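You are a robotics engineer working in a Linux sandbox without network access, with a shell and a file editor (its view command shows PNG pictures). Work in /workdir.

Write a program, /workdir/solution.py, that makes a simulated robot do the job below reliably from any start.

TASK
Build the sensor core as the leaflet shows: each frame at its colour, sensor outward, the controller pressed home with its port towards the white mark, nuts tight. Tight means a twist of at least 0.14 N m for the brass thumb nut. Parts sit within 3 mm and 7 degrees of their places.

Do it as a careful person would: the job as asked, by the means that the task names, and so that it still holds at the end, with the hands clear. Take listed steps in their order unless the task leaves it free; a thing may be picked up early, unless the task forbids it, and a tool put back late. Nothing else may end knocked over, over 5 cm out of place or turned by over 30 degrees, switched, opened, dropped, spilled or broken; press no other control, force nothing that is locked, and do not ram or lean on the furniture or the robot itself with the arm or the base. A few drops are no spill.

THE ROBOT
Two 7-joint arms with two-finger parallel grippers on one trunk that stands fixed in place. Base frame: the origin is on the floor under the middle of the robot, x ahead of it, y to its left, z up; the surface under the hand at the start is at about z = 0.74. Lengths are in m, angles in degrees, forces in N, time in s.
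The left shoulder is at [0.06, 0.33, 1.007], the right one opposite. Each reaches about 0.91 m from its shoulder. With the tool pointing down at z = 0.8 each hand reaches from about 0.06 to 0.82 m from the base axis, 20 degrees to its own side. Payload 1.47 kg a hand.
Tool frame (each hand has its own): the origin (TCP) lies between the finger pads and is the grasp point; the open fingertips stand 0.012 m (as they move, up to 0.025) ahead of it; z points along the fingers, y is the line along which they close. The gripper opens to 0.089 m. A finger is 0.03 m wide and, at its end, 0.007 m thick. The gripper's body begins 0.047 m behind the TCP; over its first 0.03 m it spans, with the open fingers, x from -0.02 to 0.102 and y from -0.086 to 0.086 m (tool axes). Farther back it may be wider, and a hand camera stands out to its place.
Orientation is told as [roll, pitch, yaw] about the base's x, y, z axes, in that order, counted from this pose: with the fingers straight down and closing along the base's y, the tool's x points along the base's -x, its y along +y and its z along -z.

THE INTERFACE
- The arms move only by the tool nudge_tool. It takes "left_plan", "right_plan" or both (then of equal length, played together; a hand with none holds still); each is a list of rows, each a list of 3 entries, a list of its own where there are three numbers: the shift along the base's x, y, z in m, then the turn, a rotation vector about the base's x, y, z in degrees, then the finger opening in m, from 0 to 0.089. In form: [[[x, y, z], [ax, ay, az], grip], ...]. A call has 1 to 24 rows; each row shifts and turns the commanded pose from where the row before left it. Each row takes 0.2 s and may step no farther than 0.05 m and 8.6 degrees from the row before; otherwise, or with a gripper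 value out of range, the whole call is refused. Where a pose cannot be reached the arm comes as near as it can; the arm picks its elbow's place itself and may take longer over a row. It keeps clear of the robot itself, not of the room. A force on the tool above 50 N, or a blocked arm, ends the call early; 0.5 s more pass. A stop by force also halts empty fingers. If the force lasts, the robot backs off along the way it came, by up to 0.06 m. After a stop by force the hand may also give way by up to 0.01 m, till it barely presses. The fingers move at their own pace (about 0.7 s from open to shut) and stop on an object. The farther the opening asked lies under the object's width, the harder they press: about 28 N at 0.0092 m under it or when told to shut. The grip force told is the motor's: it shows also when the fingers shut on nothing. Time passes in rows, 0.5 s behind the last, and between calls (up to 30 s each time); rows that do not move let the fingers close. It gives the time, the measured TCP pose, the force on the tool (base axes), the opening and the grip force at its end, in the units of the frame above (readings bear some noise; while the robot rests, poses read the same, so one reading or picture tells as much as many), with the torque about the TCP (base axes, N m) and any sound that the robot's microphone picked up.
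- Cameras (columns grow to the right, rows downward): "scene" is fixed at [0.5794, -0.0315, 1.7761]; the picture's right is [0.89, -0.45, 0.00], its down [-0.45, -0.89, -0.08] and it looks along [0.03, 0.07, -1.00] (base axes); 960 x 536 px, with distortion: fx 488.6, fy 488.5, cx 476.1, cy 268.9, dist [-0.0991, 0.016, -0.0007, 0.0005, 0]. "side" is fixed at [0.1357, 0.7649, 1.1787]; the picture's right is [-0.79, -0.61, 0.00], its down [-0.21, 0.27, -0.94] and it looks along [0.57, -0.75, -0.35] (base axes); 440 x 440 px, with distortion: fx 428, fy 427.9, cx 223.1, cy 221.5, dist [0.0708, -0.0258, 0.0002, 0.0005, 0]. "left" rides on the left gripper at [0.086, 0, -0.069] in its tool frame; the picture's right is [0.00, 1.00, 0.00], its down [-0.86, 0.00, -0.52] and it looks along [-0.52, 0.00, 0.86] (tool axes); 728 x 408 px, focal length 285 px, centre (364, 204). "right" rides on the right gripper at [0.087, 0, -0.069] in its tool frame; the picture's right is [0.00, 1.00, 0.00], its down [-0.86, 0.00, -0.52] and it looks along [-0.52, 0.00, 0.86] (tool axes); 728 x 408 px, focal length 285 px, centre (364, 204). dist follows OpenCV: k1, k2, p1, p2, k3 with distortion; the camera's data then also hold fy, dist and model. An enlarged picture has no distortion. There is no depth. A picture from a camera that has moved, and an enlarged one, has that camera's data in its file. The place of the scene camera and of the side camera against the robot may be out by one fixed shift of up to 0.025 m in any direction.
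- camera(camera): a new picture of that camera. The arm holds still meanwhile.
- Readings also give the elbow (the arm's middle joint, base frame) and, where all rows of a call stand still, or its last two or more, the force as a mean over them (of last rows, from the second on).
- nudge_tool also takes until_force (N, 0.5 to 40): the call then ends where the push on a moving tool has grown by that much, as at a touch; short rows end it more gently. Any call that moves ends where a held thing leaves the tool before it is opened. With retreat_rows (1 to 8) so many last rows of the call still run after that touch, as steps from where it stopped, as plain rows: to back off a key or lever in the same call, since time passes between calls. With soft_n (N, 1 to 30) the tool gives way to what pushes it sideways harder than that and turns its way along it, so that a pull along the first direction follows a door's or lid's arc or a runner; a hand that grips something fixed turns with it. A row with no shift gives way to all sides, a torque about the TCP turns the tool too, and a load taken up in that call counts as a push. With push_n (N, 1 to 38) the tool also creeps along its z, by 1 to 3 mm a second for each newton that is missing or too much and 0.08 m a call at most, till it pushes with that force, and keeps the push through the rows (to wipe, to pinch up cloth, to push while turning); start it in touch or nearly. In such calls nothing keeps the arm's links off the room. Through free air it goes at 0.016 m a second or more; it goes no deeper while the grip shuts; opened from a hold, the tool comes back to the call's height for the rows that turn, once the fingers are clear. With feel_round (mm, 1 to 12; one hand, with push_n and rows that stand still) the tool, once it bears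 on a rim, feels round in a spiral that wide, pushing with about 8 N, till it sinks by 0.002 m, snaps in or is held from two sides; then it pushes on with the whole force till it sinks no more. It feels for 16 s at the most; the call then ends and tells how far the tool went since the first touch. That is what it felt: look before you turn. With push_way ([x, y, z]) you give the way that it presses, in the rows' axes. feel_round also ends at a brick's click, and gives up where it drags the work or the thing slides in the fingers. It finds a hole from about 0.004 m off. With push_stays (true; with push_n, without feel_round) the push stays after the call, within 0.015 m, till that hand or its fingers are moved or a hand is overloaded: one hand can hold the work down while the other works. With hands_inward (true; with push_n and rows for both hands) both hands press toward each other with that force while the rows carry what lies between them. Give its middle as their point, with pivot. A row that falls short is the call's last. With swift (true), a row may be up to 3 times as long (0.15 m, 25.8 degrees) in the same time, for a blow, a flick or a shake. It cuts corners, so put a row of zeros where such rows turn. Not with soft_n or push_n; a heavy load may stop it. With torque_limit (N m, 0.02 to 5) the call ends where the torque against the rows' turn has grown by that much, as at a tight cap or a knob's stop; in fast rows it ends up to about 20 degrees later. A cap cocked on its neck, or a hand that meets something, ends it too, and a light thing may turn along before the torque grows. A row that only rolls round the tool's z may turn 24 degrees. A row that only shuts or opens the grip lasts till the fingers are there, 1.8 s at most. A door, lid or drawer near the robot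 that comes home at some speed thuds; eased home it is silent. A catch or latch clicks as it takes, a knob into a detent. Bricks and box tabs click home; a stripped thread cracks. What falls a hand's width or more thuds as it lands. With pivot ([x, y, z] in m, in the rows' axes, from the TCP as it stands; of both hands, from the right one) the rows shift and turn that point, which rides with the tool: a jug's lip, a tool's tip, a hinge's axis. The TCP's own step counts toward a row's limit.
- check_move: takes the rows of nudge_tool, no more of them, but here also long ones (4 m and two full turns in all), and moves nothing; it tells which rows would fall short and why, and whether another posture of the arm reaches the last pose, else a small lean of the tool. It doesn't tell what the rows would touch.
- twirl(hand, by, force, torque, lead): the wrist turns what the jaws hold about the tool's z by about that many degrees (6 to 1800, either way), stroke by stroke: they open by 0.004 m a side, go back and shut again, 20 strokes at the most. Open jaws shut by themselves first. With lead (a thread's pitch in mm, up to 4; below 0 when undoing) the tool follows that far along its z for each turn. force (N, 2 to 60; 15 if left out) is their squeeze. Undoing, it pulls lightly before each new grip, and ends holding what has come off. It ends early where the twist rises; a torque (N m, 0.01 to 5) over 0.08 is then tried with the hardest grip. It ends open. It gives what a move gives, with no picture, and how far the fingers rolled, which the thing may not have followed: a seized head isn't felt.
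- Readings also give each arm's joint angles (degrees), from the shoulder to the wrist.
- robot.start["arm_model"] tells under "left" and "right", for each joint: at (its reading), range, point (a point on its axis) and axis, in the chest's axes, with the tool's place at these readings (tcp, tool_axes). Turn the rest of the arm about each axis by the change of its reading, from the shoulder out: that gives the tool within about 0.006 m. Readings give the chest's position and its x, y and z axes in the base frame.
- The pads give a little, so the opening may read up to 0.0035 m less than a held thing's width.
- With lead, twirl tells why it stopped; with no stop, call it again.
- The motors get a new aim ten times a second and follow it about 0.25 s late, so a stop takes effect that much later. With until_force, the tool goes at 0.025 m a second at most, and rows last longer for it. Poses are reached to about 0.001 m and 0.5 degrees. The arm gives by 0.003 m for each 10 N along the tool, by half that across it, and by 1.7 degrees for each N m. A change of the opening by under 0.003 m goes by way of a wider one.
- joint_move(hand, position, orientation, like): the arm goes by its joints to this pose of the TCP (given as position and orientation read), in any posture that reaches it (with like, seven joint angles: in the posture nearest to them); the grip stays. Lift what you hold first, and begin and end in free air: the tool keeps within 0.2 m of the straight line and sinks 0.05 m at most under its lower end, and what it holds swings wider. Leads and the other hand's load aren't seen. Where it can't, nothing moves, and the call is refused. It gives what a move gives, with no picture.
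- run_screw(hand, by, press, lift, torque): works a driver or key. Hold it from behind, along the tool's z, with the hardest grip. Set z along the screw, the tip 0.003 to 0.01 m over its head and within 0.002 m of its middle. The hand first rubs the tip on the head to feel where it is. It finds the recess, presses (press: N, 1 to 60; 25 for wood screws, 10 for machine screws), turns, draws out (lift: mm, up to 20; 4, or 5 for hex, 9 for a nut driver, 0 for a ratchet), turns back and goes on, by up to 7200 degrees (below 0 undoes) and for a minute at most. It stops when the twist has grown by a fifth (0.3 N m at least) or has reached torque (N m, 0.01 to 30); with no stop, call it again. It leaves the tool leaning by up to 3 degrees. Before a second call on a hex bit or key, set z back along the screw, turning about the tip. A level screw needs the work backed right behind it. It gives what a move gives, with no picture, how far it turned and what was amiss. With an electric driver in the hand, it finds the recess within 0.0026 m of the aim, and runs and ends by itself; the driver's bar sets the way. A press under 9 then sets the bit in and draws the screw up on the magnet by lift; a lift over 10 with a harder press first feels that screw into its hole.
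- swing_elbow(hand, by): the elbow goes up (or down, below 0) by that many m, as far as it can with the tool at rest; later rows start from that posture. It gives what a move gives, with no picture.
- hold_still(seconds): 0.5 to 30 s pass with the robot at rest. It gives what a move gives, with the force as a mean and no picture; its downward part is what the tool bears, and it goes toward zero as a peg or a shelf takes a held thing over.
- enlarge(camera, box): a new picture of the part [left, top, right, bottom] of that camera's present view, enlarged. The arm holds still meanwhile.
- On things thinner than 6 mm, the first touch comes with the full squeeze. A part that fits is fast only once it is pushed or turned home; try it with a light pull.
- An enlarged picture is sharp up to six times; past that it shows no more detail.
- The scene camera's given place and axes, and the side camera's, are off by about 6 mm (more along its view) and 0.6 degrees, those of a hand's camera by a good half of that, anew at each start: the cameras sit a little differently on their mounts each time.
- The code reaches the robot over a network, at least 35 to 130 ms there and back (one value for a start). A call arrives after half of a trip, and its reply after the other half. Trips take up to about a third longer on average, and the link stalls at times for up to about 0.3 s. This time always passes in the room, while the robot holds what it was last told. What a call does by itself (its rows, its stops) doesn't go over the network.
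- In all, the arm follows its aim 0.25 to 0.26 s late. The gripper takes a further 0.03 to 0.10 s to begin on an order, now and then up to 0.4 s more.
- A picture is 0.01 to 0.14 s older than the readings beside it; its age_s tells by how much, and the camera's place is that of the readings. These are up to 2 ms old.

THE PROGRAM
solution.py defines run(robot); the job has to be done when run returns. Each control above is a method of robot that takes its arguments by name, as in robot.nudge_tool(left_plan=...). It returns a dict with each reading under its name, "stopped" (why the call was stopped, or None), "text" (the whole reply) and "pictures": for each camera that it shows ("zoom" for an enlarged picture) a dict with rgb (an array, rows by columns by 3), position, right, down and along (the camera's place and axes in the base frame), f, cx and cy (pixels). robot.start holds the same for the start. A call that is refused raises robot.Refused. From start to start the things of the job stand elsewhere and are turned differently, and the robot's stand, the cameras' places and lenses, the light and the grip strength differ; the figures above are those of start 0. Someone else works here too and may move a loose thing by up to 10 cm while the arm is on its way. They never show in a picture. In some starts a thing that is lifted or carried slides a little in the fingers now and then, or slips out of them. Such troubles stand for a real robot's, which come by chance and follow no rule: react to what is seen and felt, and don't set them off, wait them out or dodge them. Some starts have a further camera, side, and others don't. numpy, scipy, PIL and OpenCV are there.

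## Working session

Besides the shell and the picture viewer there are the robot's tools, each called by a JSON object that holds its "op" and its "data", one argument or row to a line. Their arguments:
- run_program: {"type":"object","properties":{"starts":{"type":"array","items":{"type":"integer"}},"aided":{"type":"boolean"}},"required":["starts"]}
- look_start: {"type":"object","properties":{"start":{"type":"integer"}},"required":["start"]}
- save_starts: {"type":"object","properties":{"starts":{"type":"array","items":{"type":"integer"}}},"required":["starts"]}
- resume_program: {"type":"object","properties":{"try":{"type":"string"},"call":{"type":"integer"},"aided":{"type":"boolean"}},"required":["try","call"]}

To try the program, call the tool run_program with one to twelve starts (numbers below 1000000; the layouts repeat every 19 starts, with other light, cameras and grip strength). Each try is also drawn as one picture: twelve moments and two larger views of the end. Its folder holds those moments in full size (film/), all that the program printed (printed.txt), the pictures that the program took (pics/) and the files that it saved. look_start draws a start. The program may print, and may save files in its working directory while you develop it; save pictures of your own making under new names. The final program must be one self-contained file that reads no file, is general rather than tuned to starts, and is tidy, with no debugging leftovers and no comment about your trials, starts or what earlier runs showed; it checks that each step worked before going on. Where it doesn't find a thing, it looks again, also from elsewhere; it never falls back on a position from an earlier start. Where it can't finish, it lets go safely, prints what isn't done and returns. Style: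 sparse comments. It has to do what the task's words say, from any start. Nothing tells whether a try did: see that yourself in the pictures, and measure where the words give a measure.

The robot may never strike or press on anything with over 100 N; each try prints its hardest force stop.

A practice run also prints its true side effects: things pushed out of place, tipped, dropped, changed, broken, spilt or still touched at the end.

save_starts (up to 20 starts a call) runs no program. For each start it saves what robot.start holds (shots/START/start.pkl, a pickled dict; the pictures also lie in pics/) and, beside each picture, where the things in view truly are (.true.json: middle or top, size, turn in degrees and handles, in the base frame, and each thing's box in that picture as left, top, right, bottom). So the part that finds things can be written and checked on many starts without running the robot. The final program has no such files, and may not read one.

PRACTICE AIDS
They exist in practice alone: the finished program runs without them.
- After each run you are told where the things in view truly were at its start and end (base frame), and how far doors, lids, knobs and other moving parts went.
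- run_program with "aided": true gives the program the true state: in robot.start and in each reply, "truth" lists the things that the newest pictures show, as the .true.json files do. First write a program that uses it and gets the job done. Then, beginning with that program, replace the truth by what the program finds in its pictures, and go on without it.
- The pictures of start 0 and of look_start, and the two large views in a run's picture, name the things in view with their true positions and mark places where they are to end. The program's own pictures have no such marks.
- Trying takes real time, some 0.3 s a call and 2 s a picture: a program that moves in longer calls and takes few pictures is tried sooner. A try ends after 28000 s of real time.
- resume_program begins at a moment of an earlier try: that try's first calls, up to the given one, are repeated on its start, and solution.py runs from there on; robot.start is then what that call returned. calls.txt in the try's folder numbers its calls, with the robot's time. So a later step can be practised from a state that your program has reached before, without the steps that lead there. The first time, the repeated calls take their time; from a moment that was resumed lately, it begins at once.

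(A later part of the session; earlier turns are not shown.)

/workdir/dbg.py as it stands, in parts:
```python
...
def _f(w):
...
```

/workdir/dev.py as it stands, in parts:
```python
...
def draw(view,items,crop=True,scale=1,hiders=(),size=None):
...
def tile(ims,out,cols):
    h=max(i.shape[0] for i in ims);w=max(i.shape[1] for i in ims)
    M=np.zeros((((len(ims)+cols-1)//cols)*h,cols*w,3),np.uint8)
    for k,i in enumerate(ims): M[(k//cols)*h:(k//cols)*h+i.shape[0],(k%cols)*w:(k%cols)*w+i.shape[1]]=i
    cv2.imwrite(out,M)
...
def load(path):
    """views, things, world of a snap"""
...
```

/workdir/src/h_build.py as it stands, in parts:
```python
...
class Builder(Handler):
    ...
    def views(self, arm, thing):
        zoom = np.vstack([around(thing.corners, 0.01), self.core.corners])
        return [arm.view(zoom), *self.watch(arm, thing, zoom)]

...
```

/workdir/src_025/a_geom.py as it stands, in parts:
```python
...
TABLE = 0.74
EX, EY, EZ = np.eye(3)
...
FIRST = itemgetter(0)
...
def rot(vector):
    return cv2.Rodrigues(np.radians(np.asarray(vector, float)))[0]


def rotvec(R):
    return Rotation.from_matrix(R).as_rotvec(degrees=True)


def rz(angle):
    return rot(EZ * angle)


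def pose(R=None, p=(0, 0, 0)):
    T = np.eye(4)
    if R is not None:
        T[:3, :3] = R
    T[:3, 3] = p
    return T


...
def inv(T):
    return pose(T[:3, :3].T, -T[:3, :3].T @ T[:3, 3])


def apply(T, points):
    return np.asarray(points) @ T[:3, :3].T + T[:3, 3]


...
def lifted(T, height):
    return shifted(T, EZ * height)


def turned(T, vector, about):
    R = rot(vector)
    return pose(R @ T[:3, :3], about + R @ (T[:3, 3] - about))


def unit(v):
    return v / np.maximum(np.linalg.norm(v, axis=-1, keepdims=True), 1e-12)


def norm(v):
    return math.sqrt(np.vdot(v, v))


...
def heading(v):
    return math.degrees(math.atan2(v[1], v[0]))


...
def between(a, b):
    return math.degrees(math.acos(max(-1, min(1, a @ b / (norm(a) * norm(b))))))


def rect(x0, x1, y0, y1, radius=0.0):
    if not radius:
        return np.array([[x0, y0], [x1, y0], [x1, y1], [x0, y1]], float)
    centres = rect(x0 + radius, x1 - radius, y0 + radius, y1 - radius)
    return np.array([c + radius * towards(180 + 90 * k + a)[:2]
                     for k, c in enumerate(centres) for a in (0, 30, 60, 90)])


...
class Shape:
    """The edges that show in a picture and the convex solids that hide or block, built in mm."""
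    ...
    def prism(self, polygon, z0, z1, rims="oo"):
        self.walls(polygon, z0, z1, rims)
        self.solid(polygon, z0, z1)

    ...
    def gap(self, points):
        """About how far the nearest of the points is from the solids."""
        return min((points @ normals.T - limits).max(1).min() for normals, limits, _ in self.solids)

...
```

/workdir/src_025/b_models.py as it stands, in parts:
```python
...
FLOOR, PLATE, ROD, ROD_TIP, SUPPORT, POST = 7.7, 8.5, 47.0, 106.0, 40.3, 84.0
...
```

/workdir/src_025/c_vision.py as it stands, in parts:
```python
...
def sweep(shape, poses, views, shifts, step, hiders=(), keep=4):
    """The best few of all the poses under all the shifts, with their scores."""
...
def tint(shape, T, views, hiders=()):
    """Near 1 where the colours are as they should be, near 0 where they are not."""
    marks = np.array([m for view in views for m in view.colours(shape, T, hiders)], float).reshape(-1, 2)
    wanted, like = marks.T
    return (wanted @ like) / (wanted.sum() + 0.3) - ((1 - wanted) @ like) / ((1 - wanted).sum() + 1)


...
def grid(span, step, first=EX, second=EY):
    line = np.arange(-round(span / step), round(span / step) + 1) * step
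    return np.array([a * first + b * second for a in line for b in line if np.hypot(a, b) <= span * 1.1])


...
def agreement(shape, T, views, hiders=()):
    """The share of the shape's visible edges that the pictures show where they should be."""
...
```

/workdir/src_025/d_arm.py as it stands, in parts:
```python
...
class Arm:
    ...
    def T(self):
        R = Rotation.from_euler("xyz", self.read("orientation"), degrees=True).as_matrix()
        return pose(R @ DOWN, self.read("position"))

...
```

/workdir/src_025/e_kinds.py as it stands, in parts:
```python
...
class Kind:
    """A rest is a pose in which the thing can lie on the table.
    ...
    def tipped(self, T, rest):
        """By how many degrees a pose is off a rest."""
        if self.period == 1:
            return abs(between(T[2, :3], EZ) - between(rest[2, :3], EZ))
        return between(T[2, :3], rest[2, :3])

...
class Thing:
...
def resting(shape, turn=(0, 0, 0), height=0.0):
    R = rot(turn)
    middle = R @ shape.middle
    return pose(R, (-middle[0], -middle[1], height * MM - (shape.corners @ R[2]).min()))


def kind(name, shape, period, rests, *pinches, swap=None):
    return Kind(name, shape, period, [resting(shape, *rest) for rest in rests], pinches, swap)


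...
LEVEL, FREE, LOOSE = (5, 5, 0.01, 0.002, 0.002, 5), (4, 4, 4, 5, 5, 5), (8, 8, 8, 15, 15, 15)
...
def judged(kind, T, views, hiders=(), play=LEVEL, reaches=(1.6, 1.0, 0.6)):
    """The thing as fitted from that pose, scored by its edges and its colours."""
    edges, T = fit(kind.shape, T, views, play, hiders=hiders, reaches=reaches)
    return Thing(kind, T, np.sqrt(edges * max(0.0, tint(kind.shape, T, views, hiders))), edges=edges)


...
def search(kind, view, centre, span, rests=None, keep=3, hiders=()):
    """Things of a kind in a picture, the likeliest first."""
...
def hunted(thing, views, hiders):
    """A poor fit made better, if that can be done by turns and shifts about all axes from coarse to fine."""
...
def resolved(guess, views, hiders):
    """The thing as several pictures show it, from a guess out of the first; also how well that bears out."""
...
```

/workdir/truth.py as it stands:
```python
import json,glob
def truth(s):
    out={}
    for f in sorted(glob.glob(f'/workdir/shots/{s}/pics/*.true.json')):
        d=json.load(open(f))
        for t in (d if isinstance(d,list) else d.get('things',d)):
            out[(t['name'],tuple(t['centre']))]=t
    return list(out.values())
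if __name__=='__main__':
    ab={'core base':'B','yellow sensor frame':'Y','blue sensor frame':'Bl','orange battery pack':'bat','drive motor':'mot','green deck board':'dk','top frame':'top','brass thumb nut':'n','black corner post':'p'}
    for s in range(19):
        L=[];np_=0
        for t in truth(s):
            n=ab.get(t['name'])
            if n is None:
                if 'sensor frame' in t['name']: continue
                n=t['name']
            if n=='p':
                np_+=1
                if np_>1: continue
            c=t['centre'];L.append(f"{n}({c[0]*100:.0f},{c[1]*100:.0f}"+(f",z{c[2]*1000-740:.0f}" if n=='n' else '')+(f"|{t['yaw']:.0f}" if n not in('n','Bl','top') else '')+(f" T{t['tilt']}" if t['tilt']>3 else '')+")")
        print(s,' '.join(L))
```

```bash
cd /workdir && cat slips.py; python3 slips.py 0{12,13,14,15,16,17,18,19,20,21,22,23,24,25} 2>&1 | cut -c1-170 | tail -60
```

```text
import glob,re,sys
for d in sorted(sum((glob.glob(f'runs/{r}_start*') for r in sys.argv[1:]),[])):
    try: L=open(d+'/log.txt').read().split('\n')
    except: continue
    out=[]
    for i,l in enumerate(L):
        m=re.search(r'TROUBLE the (.*) slipped',l)
        if m and 'DROPPED' not in L[i-1]:
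            j=i
            while j>0 and ' gripped ' not in L[j]: j-=1
            loc=[x for x in L[i+1:i+40] if ' located ' in x and m[1] in x][:3]
            best=''
            for x in loc:
                mm=re.search(r'located <[a-z ]*\((\S+),(\S+),(\S+)\|\S+?( t\S+)?\) s(\S+)>',x)
                if mm and float(mm[5])>.55: best=f'z{float(mm[3]):.0f}{mm[4] or ""}'; break
            out.append(f"{m[1]}@{int(l.split()[0])-int(L[j].split()[0])}s {best or '??'}")
    n=sum(' lifted ' in l for l in L)
    print(d[5:],n,'|','; '.join(out))
020_start0 2 | 
020_start1 3 | base@3s ??
020_start10 2 | 
020_start3 5 | 
020_start4 1 | 
020_start5 5 | motor@12s ??
020_start6 5 | 
020_start8 5 | 
021_start20 24 | motor@7s z758 t90.2; deck@5s z740 t0.7; nut@4s z740 t1.9
021_start21 23 | battery@4s z756 t179.2; motor@4s z740 t0.9; controller@12s ??
021_start22 17 | 
021_start24 13 | yellow frame@2s z781 t91.2
021_start28 21 | nut@10s z753 t179.1
021_start29 18 | 
021_start30 4 | controller@6s ??
021_start31 23 | controller@8s z753 t173.0; controller@9s z752 t173.8; controller@6s z740 t0.9
021_start32 19 | red frame@1s z786 t91.3
021_start35 16 | motor@4s z740 t0.4; motor@7s z740 t0.4
021_start36 19 | battery@1s z740 t2.5
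021_start37 18 | 
022_start0 1 | 
022_start13 0 | 
022_start16 0 | 
022_start21 1 | 
022_start29 1 | 
022_start3 0 | 
022_start30 0 | 
022_start31 1 | 
022_start35 0 | 
022_start4 0 | 
022_start5 1 | 
022_start7 1 | 
023_start0 8 | blue frame@2s z786 t92.0; blue frame@3s z786 t91.9
023_start13 9 | 
023_start16 7 | 
023_start21 7 | 
023_start29 9 | 
023_start3 14 | controller@12s z753 t173.0
023_start30 0 | 
023_start31 7 | post@6s z740 t0.3
023_start35 0 | 
023_start4 8 | 
023_start5 2 | 
023_start7 10 | 
024_start12 11 | 
024_start16 9 | 
024_start21 17 | nut@7s z752 t91.8; nut@4s z754 t176.6
024_start35 9 | 
025_start0 13 | post@6s z748
025_start11 19 | 
025_start16 14 | 
025_start3 24 | deck@5s z739 t0.6; controller@5s z751 t179.1; post@6s z740 t0.1
025_start40 21 | 
025_start42 18 | 
025_start44 25 | red frame@4s z795 t55.8; top frame@2s z741 t0.5; nut@6s z749 t0.7
025_start46 21 | motor@6s z742 t7.7; post@7s z741 t0.2; post@7s z750 t85.2; blue frame@7s z742 t0.3
025_start47 19 | 
025_start5 3 | 
025_start53 19 | 
025_start7 4 | base@4s ??; post@6s ??
```

```bash
cd /workdir && cat > t48.py <<'E'
from dev import *
from dev import _f
import sys
def leaning(kind):
    out=[]
    for rest in kind.stable:
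        for turn in ((30,0,0),(-30,0,0),(0,30,0),(0,-30,0)):
            R=rot(turn)@rest[:3,:3]
            if all(kind.tipped(pose(R),o)>10 for o in out): out.append(resting(kind.shape,rotvec(R)))
    return out
ims=[]
for p in ['025_start5/k013','025_start5/k017','025_start5/k019','025_start11/k146','025_start5/k071','025_start5/k075']:
    views,(th,),world=load(f'runs/{p}_close.pkl');kind=th.kind
    hiders=[t.body for t in world if t.kind is not th.kind and norm(t.middle-th.middle)<0.15]
    t0=time.time();print(p,_f(th),len(leaning(kind)))
    rests=[lifted(r,h) for r in kind.rests+leaning(kind) for h in (0.003,0.02)]
    G=search(kind,views[0],th.middle,0.02+kind.shape.radius/2,rests,2,hiders)
    print(time.time()-t0)
    R=[]
    for g in G[:8]:
        m,f=resolved(g,views,hiders);R.append((m,f));print('  ',_f(g),_f(g.middle*1e3),'->',round(m,2),_f(f),round(f.edges,2),_f(f.middle*1e3))
    b=max(R,key=FIRST)[1];b=hunted(b,views,hiders)
    print(' best',_f(b),b.edges,time.time()-t0,flush=True)
    ims+=[draw(v,[b.body],size=(300,250)) for v in views]
tile(ims,'v/a.jpg',4)
E
python3 t48.py
```

```text
025_start5/k013 <battery (408.4,154.0,758.8|-140.0 t161.0) s0.00> 24
9.45964789390564
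   <battery (414.3,151.2,761.7|40.0 t120.0) s0.64> [409.8 156.6 757.6] -> 0.31 <battery (416.3,152.0,757.0|41.4 t124.6) s0.36> 0.51 [412.4 157.5 752.4]
   <battery (394.5,158.2,786.3|-134.4 t90.0) s0.55> [400.3 152.5 786.3] -> 0.21 <battery (383.0,152.4,806.9|-137.0 t90.0) s0.39> 0.33 [388.6 146.4 806.9]
   <battery (407.0,157.8,762.6|-145.2 t150.0) s0.54> [409.3 154.5 755.6] -> 0.31 <battery (407.4,153.5,760.3|-140.5 t164.4) s0.44> 0.41 [406.9 151.4 752.5]
   <battery (399.8,147.9,776.8|43.5 t120.0) s0.53> [405.0 152.8 772.7] -> 0.24 <battery (399.9,149.5,774.6|43.0 t132.7) s0.33> 0.4 [405.3 152.2 769.1]
   <battery (399.9,147.9,776.8|-136.5 t120.0) s0.53> [405.0 152.8 772.7] -> 0.23 <battery (400.1,149.5,776.2|-134.1 t123.5) s0.36> 0.35 [405.7 153.3 771.7]
   <battery (406.6,140.5,769.3|37.9 t90.0) s0.45> [401.6 146.9 769.3] -> 0.28 <battery (400.4,136.3,771.8|37.0 t94.1) s0.33> 0.52 [395.2 142.6 771.2]
   <battery (402.1,158.5,769.3|-140.0 t90.0) s0.45> [407.3 152.3 769.3] -> 0.23 <battery (406.9,158.9,751.7|-143.1 t93.3) s0.48> 0.41 [411.4 152.2 751.2]
   <battery (396.7,139.8,792.7|54.7 t90.0) s0.44> [390.1 144.5 792.7] -> 0.45 <battery (402.7,144.8,783.9|55.7 t89.3) s0.50> 0.67 [395.8 149.2 784.0]
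 best <battery (402.7,144.8,784.0|55.6 t89.3) s0.50> 0.677495560873972 18.368574380874634
025_start5/k017 <battery (394.1,140.8,754.5|37.3 t157.5) s0.00> 24
9.394728660583496
   <battery (401.9,160.9,769.3|-131.7 t90.0) s0.64> [408.0 155.5 769.3] -> 0.15 <battery (398.4,159.0,775.0|-128.3 t90.2) s0.24> 0.37 [404.8 154.0 774.9]
   <battery (394.4,161.2,786.3|-136.8 t90.0) s0.62> [400.0 155.3 786.3] -> 0.22 <battery (381.8,150.4,808.1|-134.9 t90.4) s0.40> 0.37 [387.5 144.7 808.1]
   <battery (399.5,147.7,776.8|-135.1 t120.0) s0.58> [404.5 152.7 772.7] -> 0.27 <battery (400.6,148.8,777.1|-135.3 t122.8) s0.41> 0.39 [405.6 153.5 772.7]
   <battery (401.0,148.8,776.8|45.1 t120.0) s0.58> [406.0 153.8 772.7] -> 0.26 <battery (400.5,148.9,777.2|45.9 t123.9) s0.41> 0.37 [405.5 153.5 772.6]
   <battery (404.7,145.6,775.7|54.0 t90.0) s0.51> [398.1 150.4 775.7] -> 0.4 <battery (402.3,144.5,784.4|54.5 t89.2) s0.46> 0.6 [395.5 149.0 784.5]
   <battery (409.9,151.7,769.3|44.5 t90.0) s0.46> [404.2 157.6 769.3] -> 0.21 <battery (410.3,152.0,769.0|44.7 t89.6) s0.31> 0.35 [404.6 157.8 769.0]
   <battery (403.2,147.2,792.7|49.8 t90.0) s0.45> [397.0 152.5 792.7] -> 0.38 <battery (402.3,144.6,784.4|54.8 t89.5) s0.46> 0.58 [395.5 149.1 784.4]
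   <battery (391.8,144.2,793.8|40.7 t120.0) s0.44> [397.1 148.8 789.7] -> 0.24 <battery (399.4,147.3,773.2|41.8 t130.4) s0.43> 0.37 [403.8 151.7 767.9]
 best <battery (402.8,144.4,784.7|54.2 t88.2) s0.56> 0.7056348228747334 17.886133909225464
025_start5/k019 <battery (412.8,158.7,761.4|-138.3 t171.0) s0.00> 24
9.491224527359009
   <battery (394.5,152.5,769.3|-140.5 t90.0) s0.64> [399.7 146.2 769.3] -> 0.24 <battery (403.1,157.5,745.0|-142.0 t85.9) s0.46> 0.36 [408.4 151.3 745.6]
   <battery (399.7,148.4,776.8|-135.0 t120.0) s0.57> [404.7 153.4 772.7] -> 0.28 <battery (399.5,148.7,776.1|-133.3 t120.0) s0.41> 0.37 [404.8 153.3 772.0]
   <battery (399.7,148.3,776.8|45.0 t120.0) s0.56> [404.7 153.3 772.7] -> 0.28 <battery (399.5,148.7,776.0|46.7 t119.8) s0.42> 0.37 [404.9 153.4 771.9]
   <battery (393.9,158.3,786.3|-132.6 t90.0) s0.55> [399.9 152.8 786.3] -> 0.28 <battery (373.0,147.6,833.3|-141.1 t81.9) s0.45> 0.45 [378.6 141.8 834.5]
   <battery (413.2,152.2,762.6|34.7 t150.0) s0.51> [410.9 155.6 755.6] -> 0.31 <battery (412.5,152.1,764.4|34.8 t150.5) s0.40> 0.47 [410.3 155.5 757.3]
   <battery (416.4,151.9,769.3|47.0 t90.0) s0.45> [410.5 157.5 769.3] -> 0.22 <battery (393.1,140.2,809.5|44.3 t89.9) s0.32> 0.45 [387.4 146.0 809.5]
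   <battery (401.8,146.6,792.7|49.7 t90.0) s0.44> [395.6 151.9 792.7] -> 0.42 <battery (401.9,145.4,783.0|55.7 t90.8) s0.49> 0.58 [395.4 150.3 782.9]
   <battery (389.6,143.5,793.8|-140.2 t120.0) s0.43> [395.0 148.0 789.7] -> 0.22 <battery (400.4,149.3,774.1|-134.7 t133.0) s0.36> 0.37 [405.1 153.0 768.5]
 best <battery (402.5,145.0,783.8|55.7 t88.7) s0.52> 0.7054003774459107 18.362749099731445
025_start11/k146 <post (431.7,26.8,754.1|111.8 t91.8) s0.00> 8
2.7738168239593506
   <post (469.5,27.6,764.5|27.3 t30.0) s0.44> [450.8 18.0 800.8] -> 0.11 <post (465.9,30.0,773.0|30.5 t30.9) s0.28> 0.28 [447.4 19.0 809.0]
   <post (469.4,27.8,764.5|-152.5 t30.0) s0.43> [450.8 18.1 800.8] -> 0.11 <post (465.8,30.1,773.4|-150.1 t31.0) s0.27> 0.3 [447.3 19.0 809.5]
   <post (505.4,50.3,747.5|-165.1 t30.0) s0.41> [485.1 44.9 783.8] -> 0.09 <post (503.9,48.8,747.6|-164.6 t29.6) s0.28> 0.17 [483.8 43.7 784.1]
   <post (505.4,48.7,747.5|12.7 t30.0) s0.40> [484.9 44.1 783.8] -> 0.08 <post (502.9,55.7,754.2|21.5 t31.7) s0.22> 0.24 [482.8 46.7 789.9]
   <post (491.1,16.1,747.5|47.3 t30.0) s0.39> [475.7 30.4 783.8] -> 0.1 <post (489.9,14.3,747.2|45.3 t30.3) s0.29> 0.18 [475.3 29.6 783.5]
   <post (476.4,29.7,747.4|-153.0 t30.0) s0.36> [457.7 20.2 783.8] -> 0.13 <post (483.1,27.7,723.5|-154.7 t25.6) s0.35> 0.28 [466.6 20.0 761.4]
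   <post (470.6,16.1,764.5|90.2 t30.0) s0.36> [449.6 16.0 800.8] -> 0.1 <post (469.1,12.7,778.9|91.0 t33.4) s0.27> 0.24 [445.9 13.9 814.0]
   <post (476.3,29.9,747.4|-62.8 t30.0) s0.36> [457.6 20.3 783.8] -> 0.13 <post (483.3,27.5,723.6|-64.7 t25.7) s0.34> 0.28 [466.7 19.9 761.4]
 best <post (497.2,19.8,725.0|-163.1 t53.5) s0.38> 0.30270309774310744 14.37997555732727
025_start5/k071 <motor (410.6,115.1,768.0|116.3 t153.0) s0.00> 16
5.350264072418213
   <motor (399.4,117.5,769.1|83.4 t120.0) s0.67> [411.3 116.1 762.2] -> 0.63 <motor (398.9,118.9,767.2|83.2 t122.0) s0.62> 0.54 [410.5 117.5 759.9]
   <motor (397.3,118.7,769.5|172.1 t120.0) s0.66> [409.2 117.0 762.6] -> 0.55 <motor (397.2,119.5,767.3|171.4 t116.4) s0.54> 0.51 [409.4 117.4 761.1]
   <motor (397.3,112.9,789.1|51.5 t150.0) s0.60> [402.7 108.6 777.1] -> 0.41 <motor (403.7,116.5,770.0|69.5 t137.1) s0.59> 0.45 [413.0 116.6 759.9]
   <motor (397.3,112.9,789.1|-128.5 t150.0) s0.60> [402.7 108.6 777.1] -> 0.41 <motor (403.7,116.5,770.0|-110.5 t137.1) s0.59> 0.45 [413.0 116.6 759.9]
   <motor (410.8,113.4,773.5|136.7 t150.0) s0.57> [405.8 118.2 761.5] -> 0.47 <motor (411.8,113.3,770.6|132.2 t147.1) s0.53> 0.48 [406.8 118.8 759.0]
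   <motor (410.8,113.4,773.5|-43.3 t150.0) s0.57> [405.8 118.2 761.5] -> 0.47 <motor (411.8,113.3,770.6|-47.8 t147.1) s0.53> 0.48 [406.8 118.8 759.0]
   <motor (393.0,106.3,786.1|123.7 t120.0) s0.49> [402.9 112.9 779.2] -> 0.37 <motor (403.3,112.6,765.8|119.7 t128.1) s0.55> 0.41 [412.4 118.6 757.3]
   <motor (392.6,106.0,786.5|-146.1 t120.0) s0.46> [402.5 112.6 779.6] -> 0.33 <motor (402.6,114.4,766.0|-133.6 t130.3) s0.51> 0.38 [412.3 118.5 757.1]
 best <motor (399.5,118.6,766.9|82.0 t124.6) s0.67> 0.5935244880866076 12.785998106002808
025_start5/k075 <motor (408.4,114.4,771.6|47.4 t162.9) s0.00> 16
5.790990352630615
   <motor (398.0,118.4,769.1|84.2 t120.0) s0.67> [409.9 117.2 762.2] -> 0.6 <motor (399.0,118.7,768.1|81.9 t118.5) s0.59> 0.51 [411.0 117.2 761.6]
   <motor (401.6,117.9,769.5|170.4 t120.0) s0.66> [413.4 115.9 762.6] -> 0.6 <motor (399.2,119.8,765.4|144.1 t112.1) s0.58> 0.59 [411.7 117.5 760.2]
   <motor (412.8,113.4,772.1|-138.9 t150.0) s0.65> [408.2 118.6 760.1] -> 0.46 <motor (410.6,112.9,773.1|-142.3 t152.5) s0.55> 0.45 [407.3 118.4 760.9]
   <motor (412.8,113.4,772.1|41.1 t150.0) s0.65> [408.2 118.6 760.1] -> 0.46 <motor (410.6,112.9,773.1|37.7 t152.5) s0.55> 0.45 [407.3 118.4 760.9]
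   <motor (389.1,108.5,786.1|114.0 t120.0) s0.65> [400.0 113.4 779.2] -> 0.46 <motor (401.3,116.0,771.8|96.9 t132.6) s0.63> 0.49 [411.5 116.7 762.5]
   <motor (410.3,112.2,773.5|118.2 t150.0) s0.61> [407.0 118.3 761.5] -> 0.52 <motor (410.7,112.5,772.7|122.8 t150.2) s0.54> 0.49 [407.5 118.5 760.7]
   <motor (410.3,112.2,773.5|-61.8 t150.0) s0.61> [407.0 118.3 761.5] -> 0.52 <motor (410.7,112.5,772.7|-57.2 t150.2) s0.54> 0.49 [407.5 118.5 760.7]
   <motor (396.7,108.3,790.5|-122.4 t150.0) s0.48> [400.4 114.1 778.5] -> 0.31 <motor (411.0,115.0,766.2|-110.0 t158.1) s0.47> 0.52 [413.1 119.7 753.4]
 best <motor (399.0,118.7,768.1|81.9 t118.5) s0.59> 0.5138260219820788 14.223086595535278
```

View /workdir/v/a.jpg

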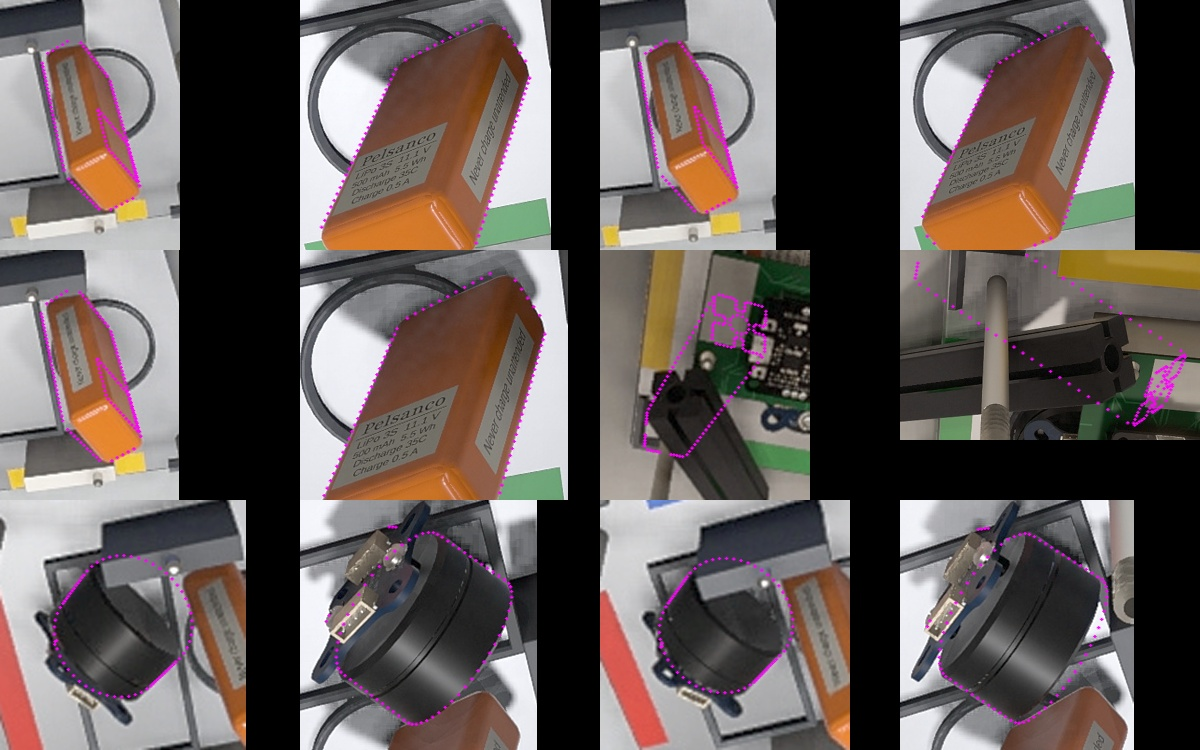

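```bash
cd /workdir && cat > t47.py <<'E'
from dev import *
from dev import _f
import multiprocessing as mp
def sunk(thing, hiders):
    """How deep a thing would be in the table or in other things."""
    skin = apply(thing.T, thing.kind.shape.skin)
    return -min([skin[:, 2].min() - TABLE, *(shape.gap(apply(inv(T), skin)) for shape, T in hiders)])

def tumbled(thing, views, hiders):
    kind, shape, step = thing.kind, thing.kind.shape, thing.kind.shape.radius / 9
    ray = unit(thing.middle - views[0].eye)
    middle = thing.middle + ray * (max(thing.middle[2], TABLE + 0.035) - thing.middle[2]) / ray[2]
    poses = [pose(rz(a) @ rot(EY * tilt) @ rz(spin), middle) @ pose(p=-shape.middle) for tilt in range(0, 91, 15)
             for a in np.linspace(0, 360, int(24 * np.sin(np.radians(tilt))) + 1, endpoint=False)
             for spin in np.arange(0, min(kind.period, 180), 20 if kind.period == 360 else 45)]
    shifts = np.vstack([grid(4 * step, step) + ray * depth for depth in np.arange(-0.035, 0.035, step)])
    t0=time.time()
    found = [(s, Thing(kind, T)) for s, T in sweep(shape, poses, views, shifts, step, keep=40)]
    print(len(poses), len(shifts), 'sweep', time.time()-t0)
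    found = sorted(((s * tint(shape, t.T, views, hiders), t) for s, t in found if sunk(t, hiders) < 2 * step), key=lambda o: -o[0])
    res=[thing]
    for m,t in found[:3]:
        h=hunted(t,views,hiders); print('  ',round(m,2),_f(t),'->',_f(h),round(h.edges,2),_f(h.middle*1e3), round(sunk(h,hiders)*1e3)); res.append(h)
    best=max(res,key=merit)
    for axis in best.T[:3, :3].T:
        h=hunted(Thing(kind, turned(best.T, axis * 180, best.middle)), views, hiders);print('   flip',_f(h),round(h.edges,2),_f(h.middle*1e3));res.append(h)
    return max(res,key=merit)
def job(p):
    views,(th,),world=load(f'runs/{p}_close.pkl')
    hiders=[t.body for t in world if t.kind is not th.kind and norm(t.middle-th.middle)<0.15]
    t0=time.time();print(p,_f(th))
    b=tumbled(th,views,hiders);print(' best',_f(b),b.edges,time.time()-t0,flush=True)
    return [draw(v,[b.body],size=(300,250)) for v in views]
import io,contextlib
def job2(p):
    o=io.StringIO()
    with contextlib.redirect_stdout(o): r=job(p)
    return o.getvalue(),r
ims=[]
with mp.Pool(2) as P:
    for o,r in P.imap(job2,['025_start5/k013','025_start5/k019','025_start11/k146','025_start11/k200','025_start5/k071','025_start5/k075']): print(o,end='');ims+=r
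tile(ims,'v/a.jpg',4)
E
ls runs/025_start11/k20*close.pkl; sed -i "s#025_start11/k200#025_start11/$(basename $(ls runs/025_start11/k20*close.pkl | head -1) _close.pkl)#" t47.py; OMP_NUM_THREADS=1 python3 t47.py
```

```text
runs/025_start11/k202_close.pkl
runs/025_start11/k205_close.pkl
025_start5/k013 <battery (408.4,154.0,758.8|-140.0 t161.0) s0.00>
963 1159 sweep 13.695828914642334
   0.33 <battery (403.2,143.8,783.0|-126.0 t90.0) s0.00> -> <battery (402.6,144.8,783.3|-124.3 t89.2) s0.50> 0.67 [395.7 149.2 783.5] -2
   0.32 <battery (389.4,152.6,783.0|61.2 t90.0) s0.00> -> <battery (389.4,155.2,782.4|55.8 t88.8) s0.75> 0.68 [395.8 150.2 782.6] -1
   0.21 <battery (400.9,140.8,779.7|144.0 t90.0) s0.00> -> <battery (402.7,144.9,783.2|-123.2 t89.4) s0.50> 0.68 [395.7 149.2 783.3] -2
   flip <battery (402.6,144.8,784.2|54.9 t89.3) s0.52> 0.67 [395.8 149.2 784.3]
   flip <battery (402.1,145.1,782.6|-124.3 t91.1) s0.52> 0.6 [395.7 150.0 782.5]
   flip <battery (388.8,153.4,783.3|-122.8 t90.4) s0.49> 0.67 [395.8 149.1 783.3]
 best <battery (389.4,155.2,782.4|55.8 t88.8) s0.75> 0.681769892850541 46.89955472946167
025_start5/k019 <battery (412.8,158.7,761.4|-138.3 t171.0) s0.00>
963 1159 sweep 13.418909549713135
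   0.45 <battery (387.8,151.4,786.2|61.2 t90.0) s0.00> -> <battery (388.5,153.2,784.2|55.6 t91.3) s0.74> 0.71 [395.5 149.1 784.0] -3
   0.3 <battery (401.5,149.0,799.4|129.6 t90.0) s0.00> -> <battery (402.5,144.9,783.5|-124.9 t88.5) s0.53> 0.69 [395.4 149.0 783.7] -2
   0.3 <battery (403.8,148.6,786.2|129.6 t90.0) s0.00> -> <battery (402.5,144.9,783.1|-124.6 t88.6) s0.54> 0.7 [395.4 148.9 783.3] -2
   flip <battery (402.6,145.0,783.8|55.8 t88.7) s0.52> 0.71 [395.5 149.1 784.0]
   flip <battery (402.4,144.8,782.9|-124.5 t88.6) s0.54> 0.71 [395.4 148.9 783.1]
   flip <battery (388.8,155.1,781.7|-124.1 t88.9) s0.52> 0.62 [395.2 150.2 781.8]
 best <battery (388.5,153.2,784.2|55.6 t91.3) s0.74> 0.7119627779193228 45.57810187339783
025_start11/k146 <post (431.7,26.8,754.1|111.8 t91.8) s0.00>
214 915 sweep 3.0520663261413574
   0.27 <post (498.6,27.8,744.6|-111.6 t90.0) s0.00> -> <post (491.3,16.4,743.7|-92.3 t89.9) s0.28> 0.27 [449.4 17.8 743.7] 7
   0.26 <post (454.9,83.9,784.7|3.6 t90.0) s0.00> -> <post (432.0,91.0,760.6|67.5 t103.0) s0.47> 0.65 [439.1 50.7 751.2] 9
   0.22 <post (418.9,48.9,744.6|75.6 t90.0) s0.00> -> <post (418.9,48.9,744.6|75.6 t90.0) s0.00> 0.0 [459.6 38.4 744.6] 8
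   flip <post (452.8,10.2,741.4|105.1 t85.7) s0.64> 0.68 [445.7 51.5 744.6]
   flip <post (452.8,10.2,741.4|-74.9 t85.7) s0.64> 0.68 [445.7 51.5 744.6]
   flip <post (438.5,92.8,747.8|-74.9 t94.3) s0.54> 0.68 [445.7 51.5 744.6]
 best <post (452.8,10.2,741.4|-74.9 t85.7) s0.64> 0.6800780196547818 36.74145174026489
025_start11/k202 <post (433.4,23.5,764.8|114.1 t100.7) s0.00>
214 915 sweep 2.971836805343628
   0.23 <post (462.4,13.4,784.7|-154.8 t90.0) s0.00> -> <post (433.6,0.3,767.9|-173.1 t72.7) s0.28> 0.35 [426.7 39.8 780.3] 3
   0.22 <post (466.6,91.2,762.5|-10.8 t90.0) s0.00> -> <post (420.7,89.7,747.2|12.4 t93.9) s0.00> 0.49 [426.6 48.2 744.4] 11
   0.21 <post (436.0,30.4,747.1|90.5 t75.0) s0.00> -> <post (435.6,24.2,738.3|112.9 t81.6) s0.56> 0.34 [473.4 41.5 744.5] 12
   flip <post (509.9,57.2,751.1|110.4 t89.4) s0.65> 0.46 [470.5 42.7 751.5]
   flip <post (509.9,57.2,751.1|-69.6 t89.4) s0.65> 0.46 [470.5 42.7 751.5]
   flip <post (431.1,28.2,751.9|-69.6 t90.6) s0.62> 0.46 [470.5 42.7 751.5]
 best <post (509.9,57.2,751.1|-69.6 t89.4) s0.65> 0.4628213776464409 40.626506090164185
025_start5/k071 <motor (410.6,115.1,768.0|116.3 t153.0) s0.00>
428 1647 sweep 9.919798135757446
   0.24 <motor (398.8,118.2,768.5|75.6 t90.0) s0.00> -> <motor (399.6,118.9,766.6|82.1 t125.2) s0.67> 0.59 [410.8 117.9 758.7] 4
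   0.23 <motor (401.5,105.4,756.3|147.6 t90.0) s0.00> -> <motor (409.8,108.5,763.2|175.4 t108.6) s0.53> 0.46 [409.9 121.5 758.8] 4
   0.22 <motor (399.5,108.0,768.5|133.2 t90.0) s0.00> -> <motor (407.8,107.5,766.2|161.5 t108.0) s0.46> 0.47 [411.0 120.2 762.0] 4
   flip <motor (416.5,113.3,765.5|72.6 t89.1) s0.52> 0.45 [403.3 117.5 765.7]
   flip <motor (416.5,113.3,765.5|-107.2 t89.4) s0.53> 0.44 [403.3 117.4 765.6]
   flip <motor (400.0,118.4,767.9|-98.3 t125.3) s0.66> 0.57 [411.2 117.4 759.9]
 best <motor (399.6,118.9,766.6|82.1 t125.2) s0.67> 0.5928780399787298 40.149391889572144
025_start5/k075 <motor (408.4,114.4,771.6|47.4 t162.9) s0.00>
428 1647 sweep 10.596226215362549
   0.29 <motor (395.3,115.7,777.9|-14.4 t90.0) s0.00> -> <motor (398.1,119.8,766.7|127.2 t96.3) s0.54> 0.56 [411.2 115.6 765.1] 2
   0.27 <motor (399.7,110.1,766.6|133.2 t90.0) s0.00> -> <motor (406.9,108.8,765.3|170.4 t107.7) s0.58> 0.4 [409.8 121.6 761.1] 4
   0.27 <motor (399.9,117.4,764.4|90.0 t90.0) s0.00> -> <motor (398.0,119.4,767.4|80.3 t96.9) s0.46> 0.52 [411.1 115.3 765.7] 4
   flip <motor (415.4,115.5,761.7|-92.4 t99.8) s0.52> 0.4 [402.8 120.7 759.3]
   flip <motor (415.3,115.4,762.0|86.4 t100.2) s0.54> 0.4 [402.8 120.6 759.5]
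   flip <motor (398.2,119.5,766.5|-90.0 t95.5) s0.45> 0.51 [411.3 115.5 765.2]
 best <motor (398.1,119.8,766.7|127.2 t96.3) s0.54> 0.5610134284629398 42.135589361190796
```

View /workdir/v/a.jpg

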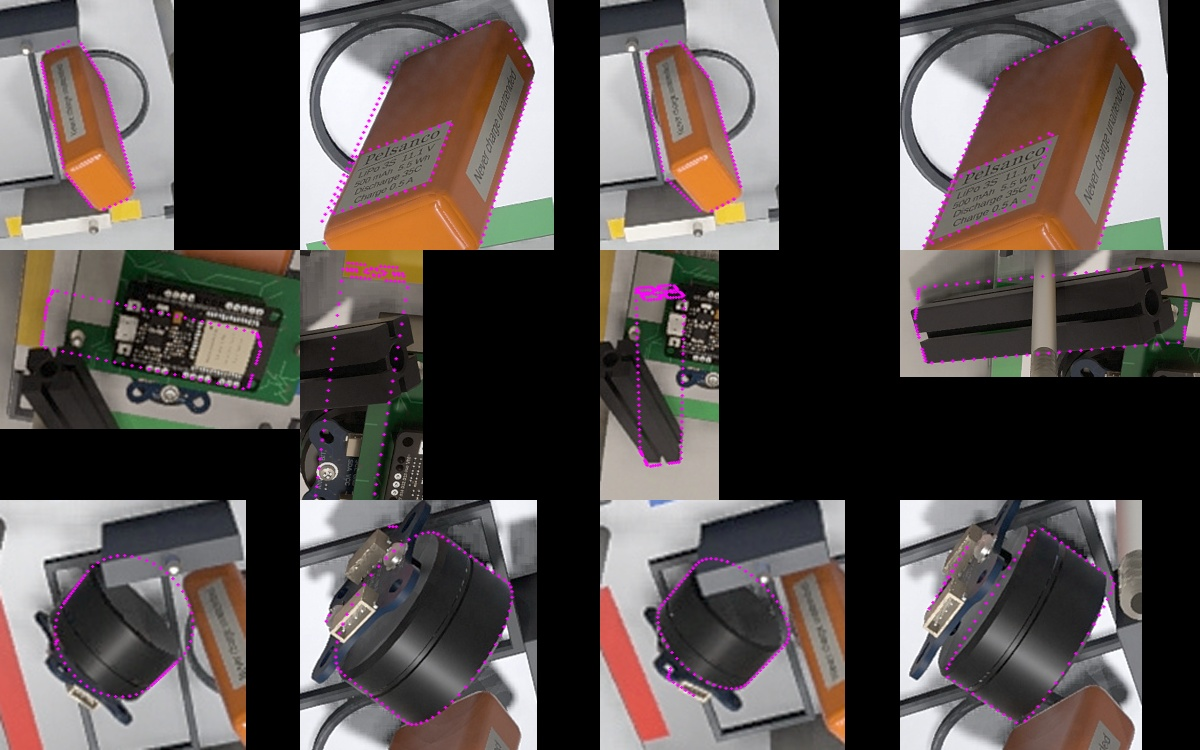

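```bash
cd /workdir && cat > t49.py <<'E'
from dev import *
from dev import _f
views,(th,),world=load('runs/025_start11/k202_close.pkl');kind=th.kind;shape=kind.shape
hiders=[t.body for t in world if t.kind is not th.kind and norm(t.middle-th.middle)<0.15]
mid=np.array([.477,.036,.772]);d=unit(mid-[.509,.057,.751])
print(between(d,EZ),heading(d), _f(th.middle*1e3), [_f(v.eye*1e3) for v in views])
ims=[]
for spin in (0,45):
    T=pose(rz(heading(d))@rot(EY*between(d,EZ))@rz(spin),mid)@pose(p=-shape.middle)
    h=hunted(Thing(kind,T),views,hiders);print(_f(h),h.edges,_f(h.middle*1e3),between(h.T[:3,2],EZ),heading(h.T[:3,2]),tint(shape,h.T,views,hiders))
    for step in (.003,.0048,.007): print(step,[sweep(shape,[P],views,np.zeros((1,3)),step,keep=1)[0][0] for P in (h.T,turned(h.T,h.T[:3,0]*7,h.middle),th.T)])
    ims+=[draw(v,[h.body],size=(300,250)) for v in views]
tile(ims,'v/a.jpg',4)
E
python3 t49.py
```

```text
61.24834169161715 -146.7251120151651 [470.7 41.1 756.9] ['[354.2 -2.3 1036.8]', '[499.4 -62.8 1000.2]']
<post (508.0,58.6,749.3|173.6 t79.1) s0.65> 0.5482204049712621 [470.7 41.0 757.2] 79.10810047518619 -154.7099786543061 0.7705617834508947
0.003 [np.float64(0.23089652993994705), np.float64(0.14191005215072267), np.float64(0.2211132303663859)]
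0.0048 [np.float64(0.2603253468703664), np.float64(0.1569662603563737), np.float64(0.2578849770192497)]
0.007 [np.float64(0.251839307748864), np.float64(0.1678621891560236), np.float64(0.24856539762599175)]
<post (509.9,57.2,751.0|-76.2 t88.0) s0.63> 0.46183022145398345 [470.6 42.3 752.5] 88.02081323053925 -159.1518621633494 0.855118860074175
0.003 [np.float64(0.12499854502530476), np.float64(0.08858361999829438), np.float64(0.2211132303663859)]
0.0048 [np.float64(0.10705452191028303), np.float64(0.08162497118107628), np.float64(0.2578849770192497)]
0.007 [np.float64(0.09914550035043691), np.float64(0.08444719205100104), np.float64(0.24856539762599175)]
```

View /workdir/v/a.jpg

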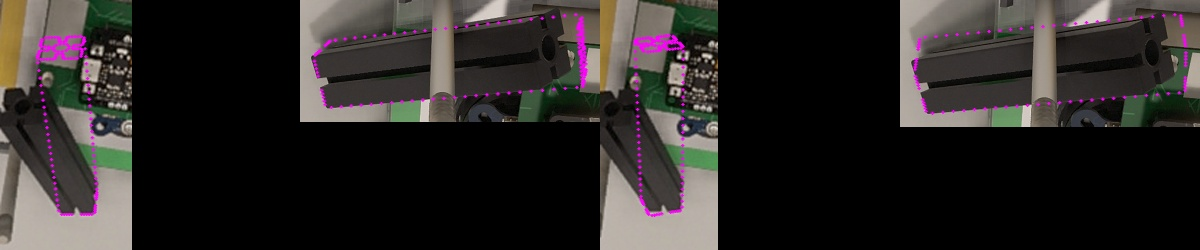

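```bash
cd /workdir && sed -n 103,120p src/b_models.py && cat > t49.py <<'E'
from dev import *
from dev import _f
views,(th,),world=load('runs/025_start11/k202_close.pkl');kind=th.kind;shape=kind.shape
hiders=[t.body for t in world if t.kind is not th.kind and norm(t.middle-th.middle)<0.15]
mid=np.array([.477,.036,.772]);d=unit(mid-[.509,.057,.751])
s=Shape();s.prism(rect(-8.9,8.9,-8.9,8.9),0,POST);s.marks=shape.marks
K=Kind('post',s,90,kind.rests,swap=kind.swap)
ims=[]
for spin in (0,45):
    T=pose(rz(heading(d))@rot(EY*between(d,EZ))@rz(spin),mid)@pose(p=-shape.middle)
    h=hunted(Thing(K,T),views,hiders);print(_f(h),h.edges,_f(h.middle*1e3),between(h.T[:3,2],EZ),heading(h.T[:3,2]),tint(shape,h.T,views,hiders))
    g=judged(kind,h.T,views,hiders,FREE);print('  real',_f(g),g.edges,[agreement(shape,g.T,[v],hiders) for v in views])
    ims+=[draw(v,[g.body],size=(300,250)) for v in views]
tile(ims,'v/a.jpg',4)
E
python3 t49.py
```

```text
def post_shape():
    s = Shape(1.2)
    s.solid(rect(-8.9, 8.9, -8.9, 8.9), 0, POST)
    for z, face in ((POST, EZ), (0, -EZ)):
        s.paint(circle(0, 0, 3.3), z, face)
        for notch in quarters([[8.9, -1.5], [4.9, -1.5], [4.9, 1.5], [8.9, 1.5]]):
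            s.paint(notch, z, face, closed=False)
        for k, i in product(range(4), (-1, 1)):
            R = rz(90 * k)
            s.edge(R @ [8.9, i * 1.8, z], R @ [8.9, i * 8.1, z], face, R @ EX)
    s.step = 3.5
    s.walls(rect(-8.9, 8.9, -8.9, 8.9, 0.8), 0, POST, "--")
    for z in (8, 30, 54, 76):
        s.mark("dark", quarters([9.4, 0]), z)
    s.mark("not dark", quarters([21, 0]), -2)
    s.mark("not dark", quarters([21, 0]), POST + 2)
    return s

<post (505.2,58.5,748.7|-170.9 t56.8) s0.77> 0.7099063473928591 [477.9 36.4 771.7] 56.824504054615254 -141.0784843509786 0.8289159960097077
  real <post (505.2,58.2,749.3|-169.6 t56.6) s0.78> 0.7403114788526391 [np.float64(0.6710116599384158), np.float64(0.7878513078279363)]
<post (505.2,58.5,748.7|-60.8 t56.8) s0.77> 0.7080174430630781 [477.9 36.4 771.7] 56.81352748475621 -141.0806504881775 0.8318338829887278
  real <post (505.2,58.2,749.3|-60.3 t56.6) s0.78> 0.740180730845979 [np.float64(0.6708293785047872), np.float64(0.7877784703382785)]
```

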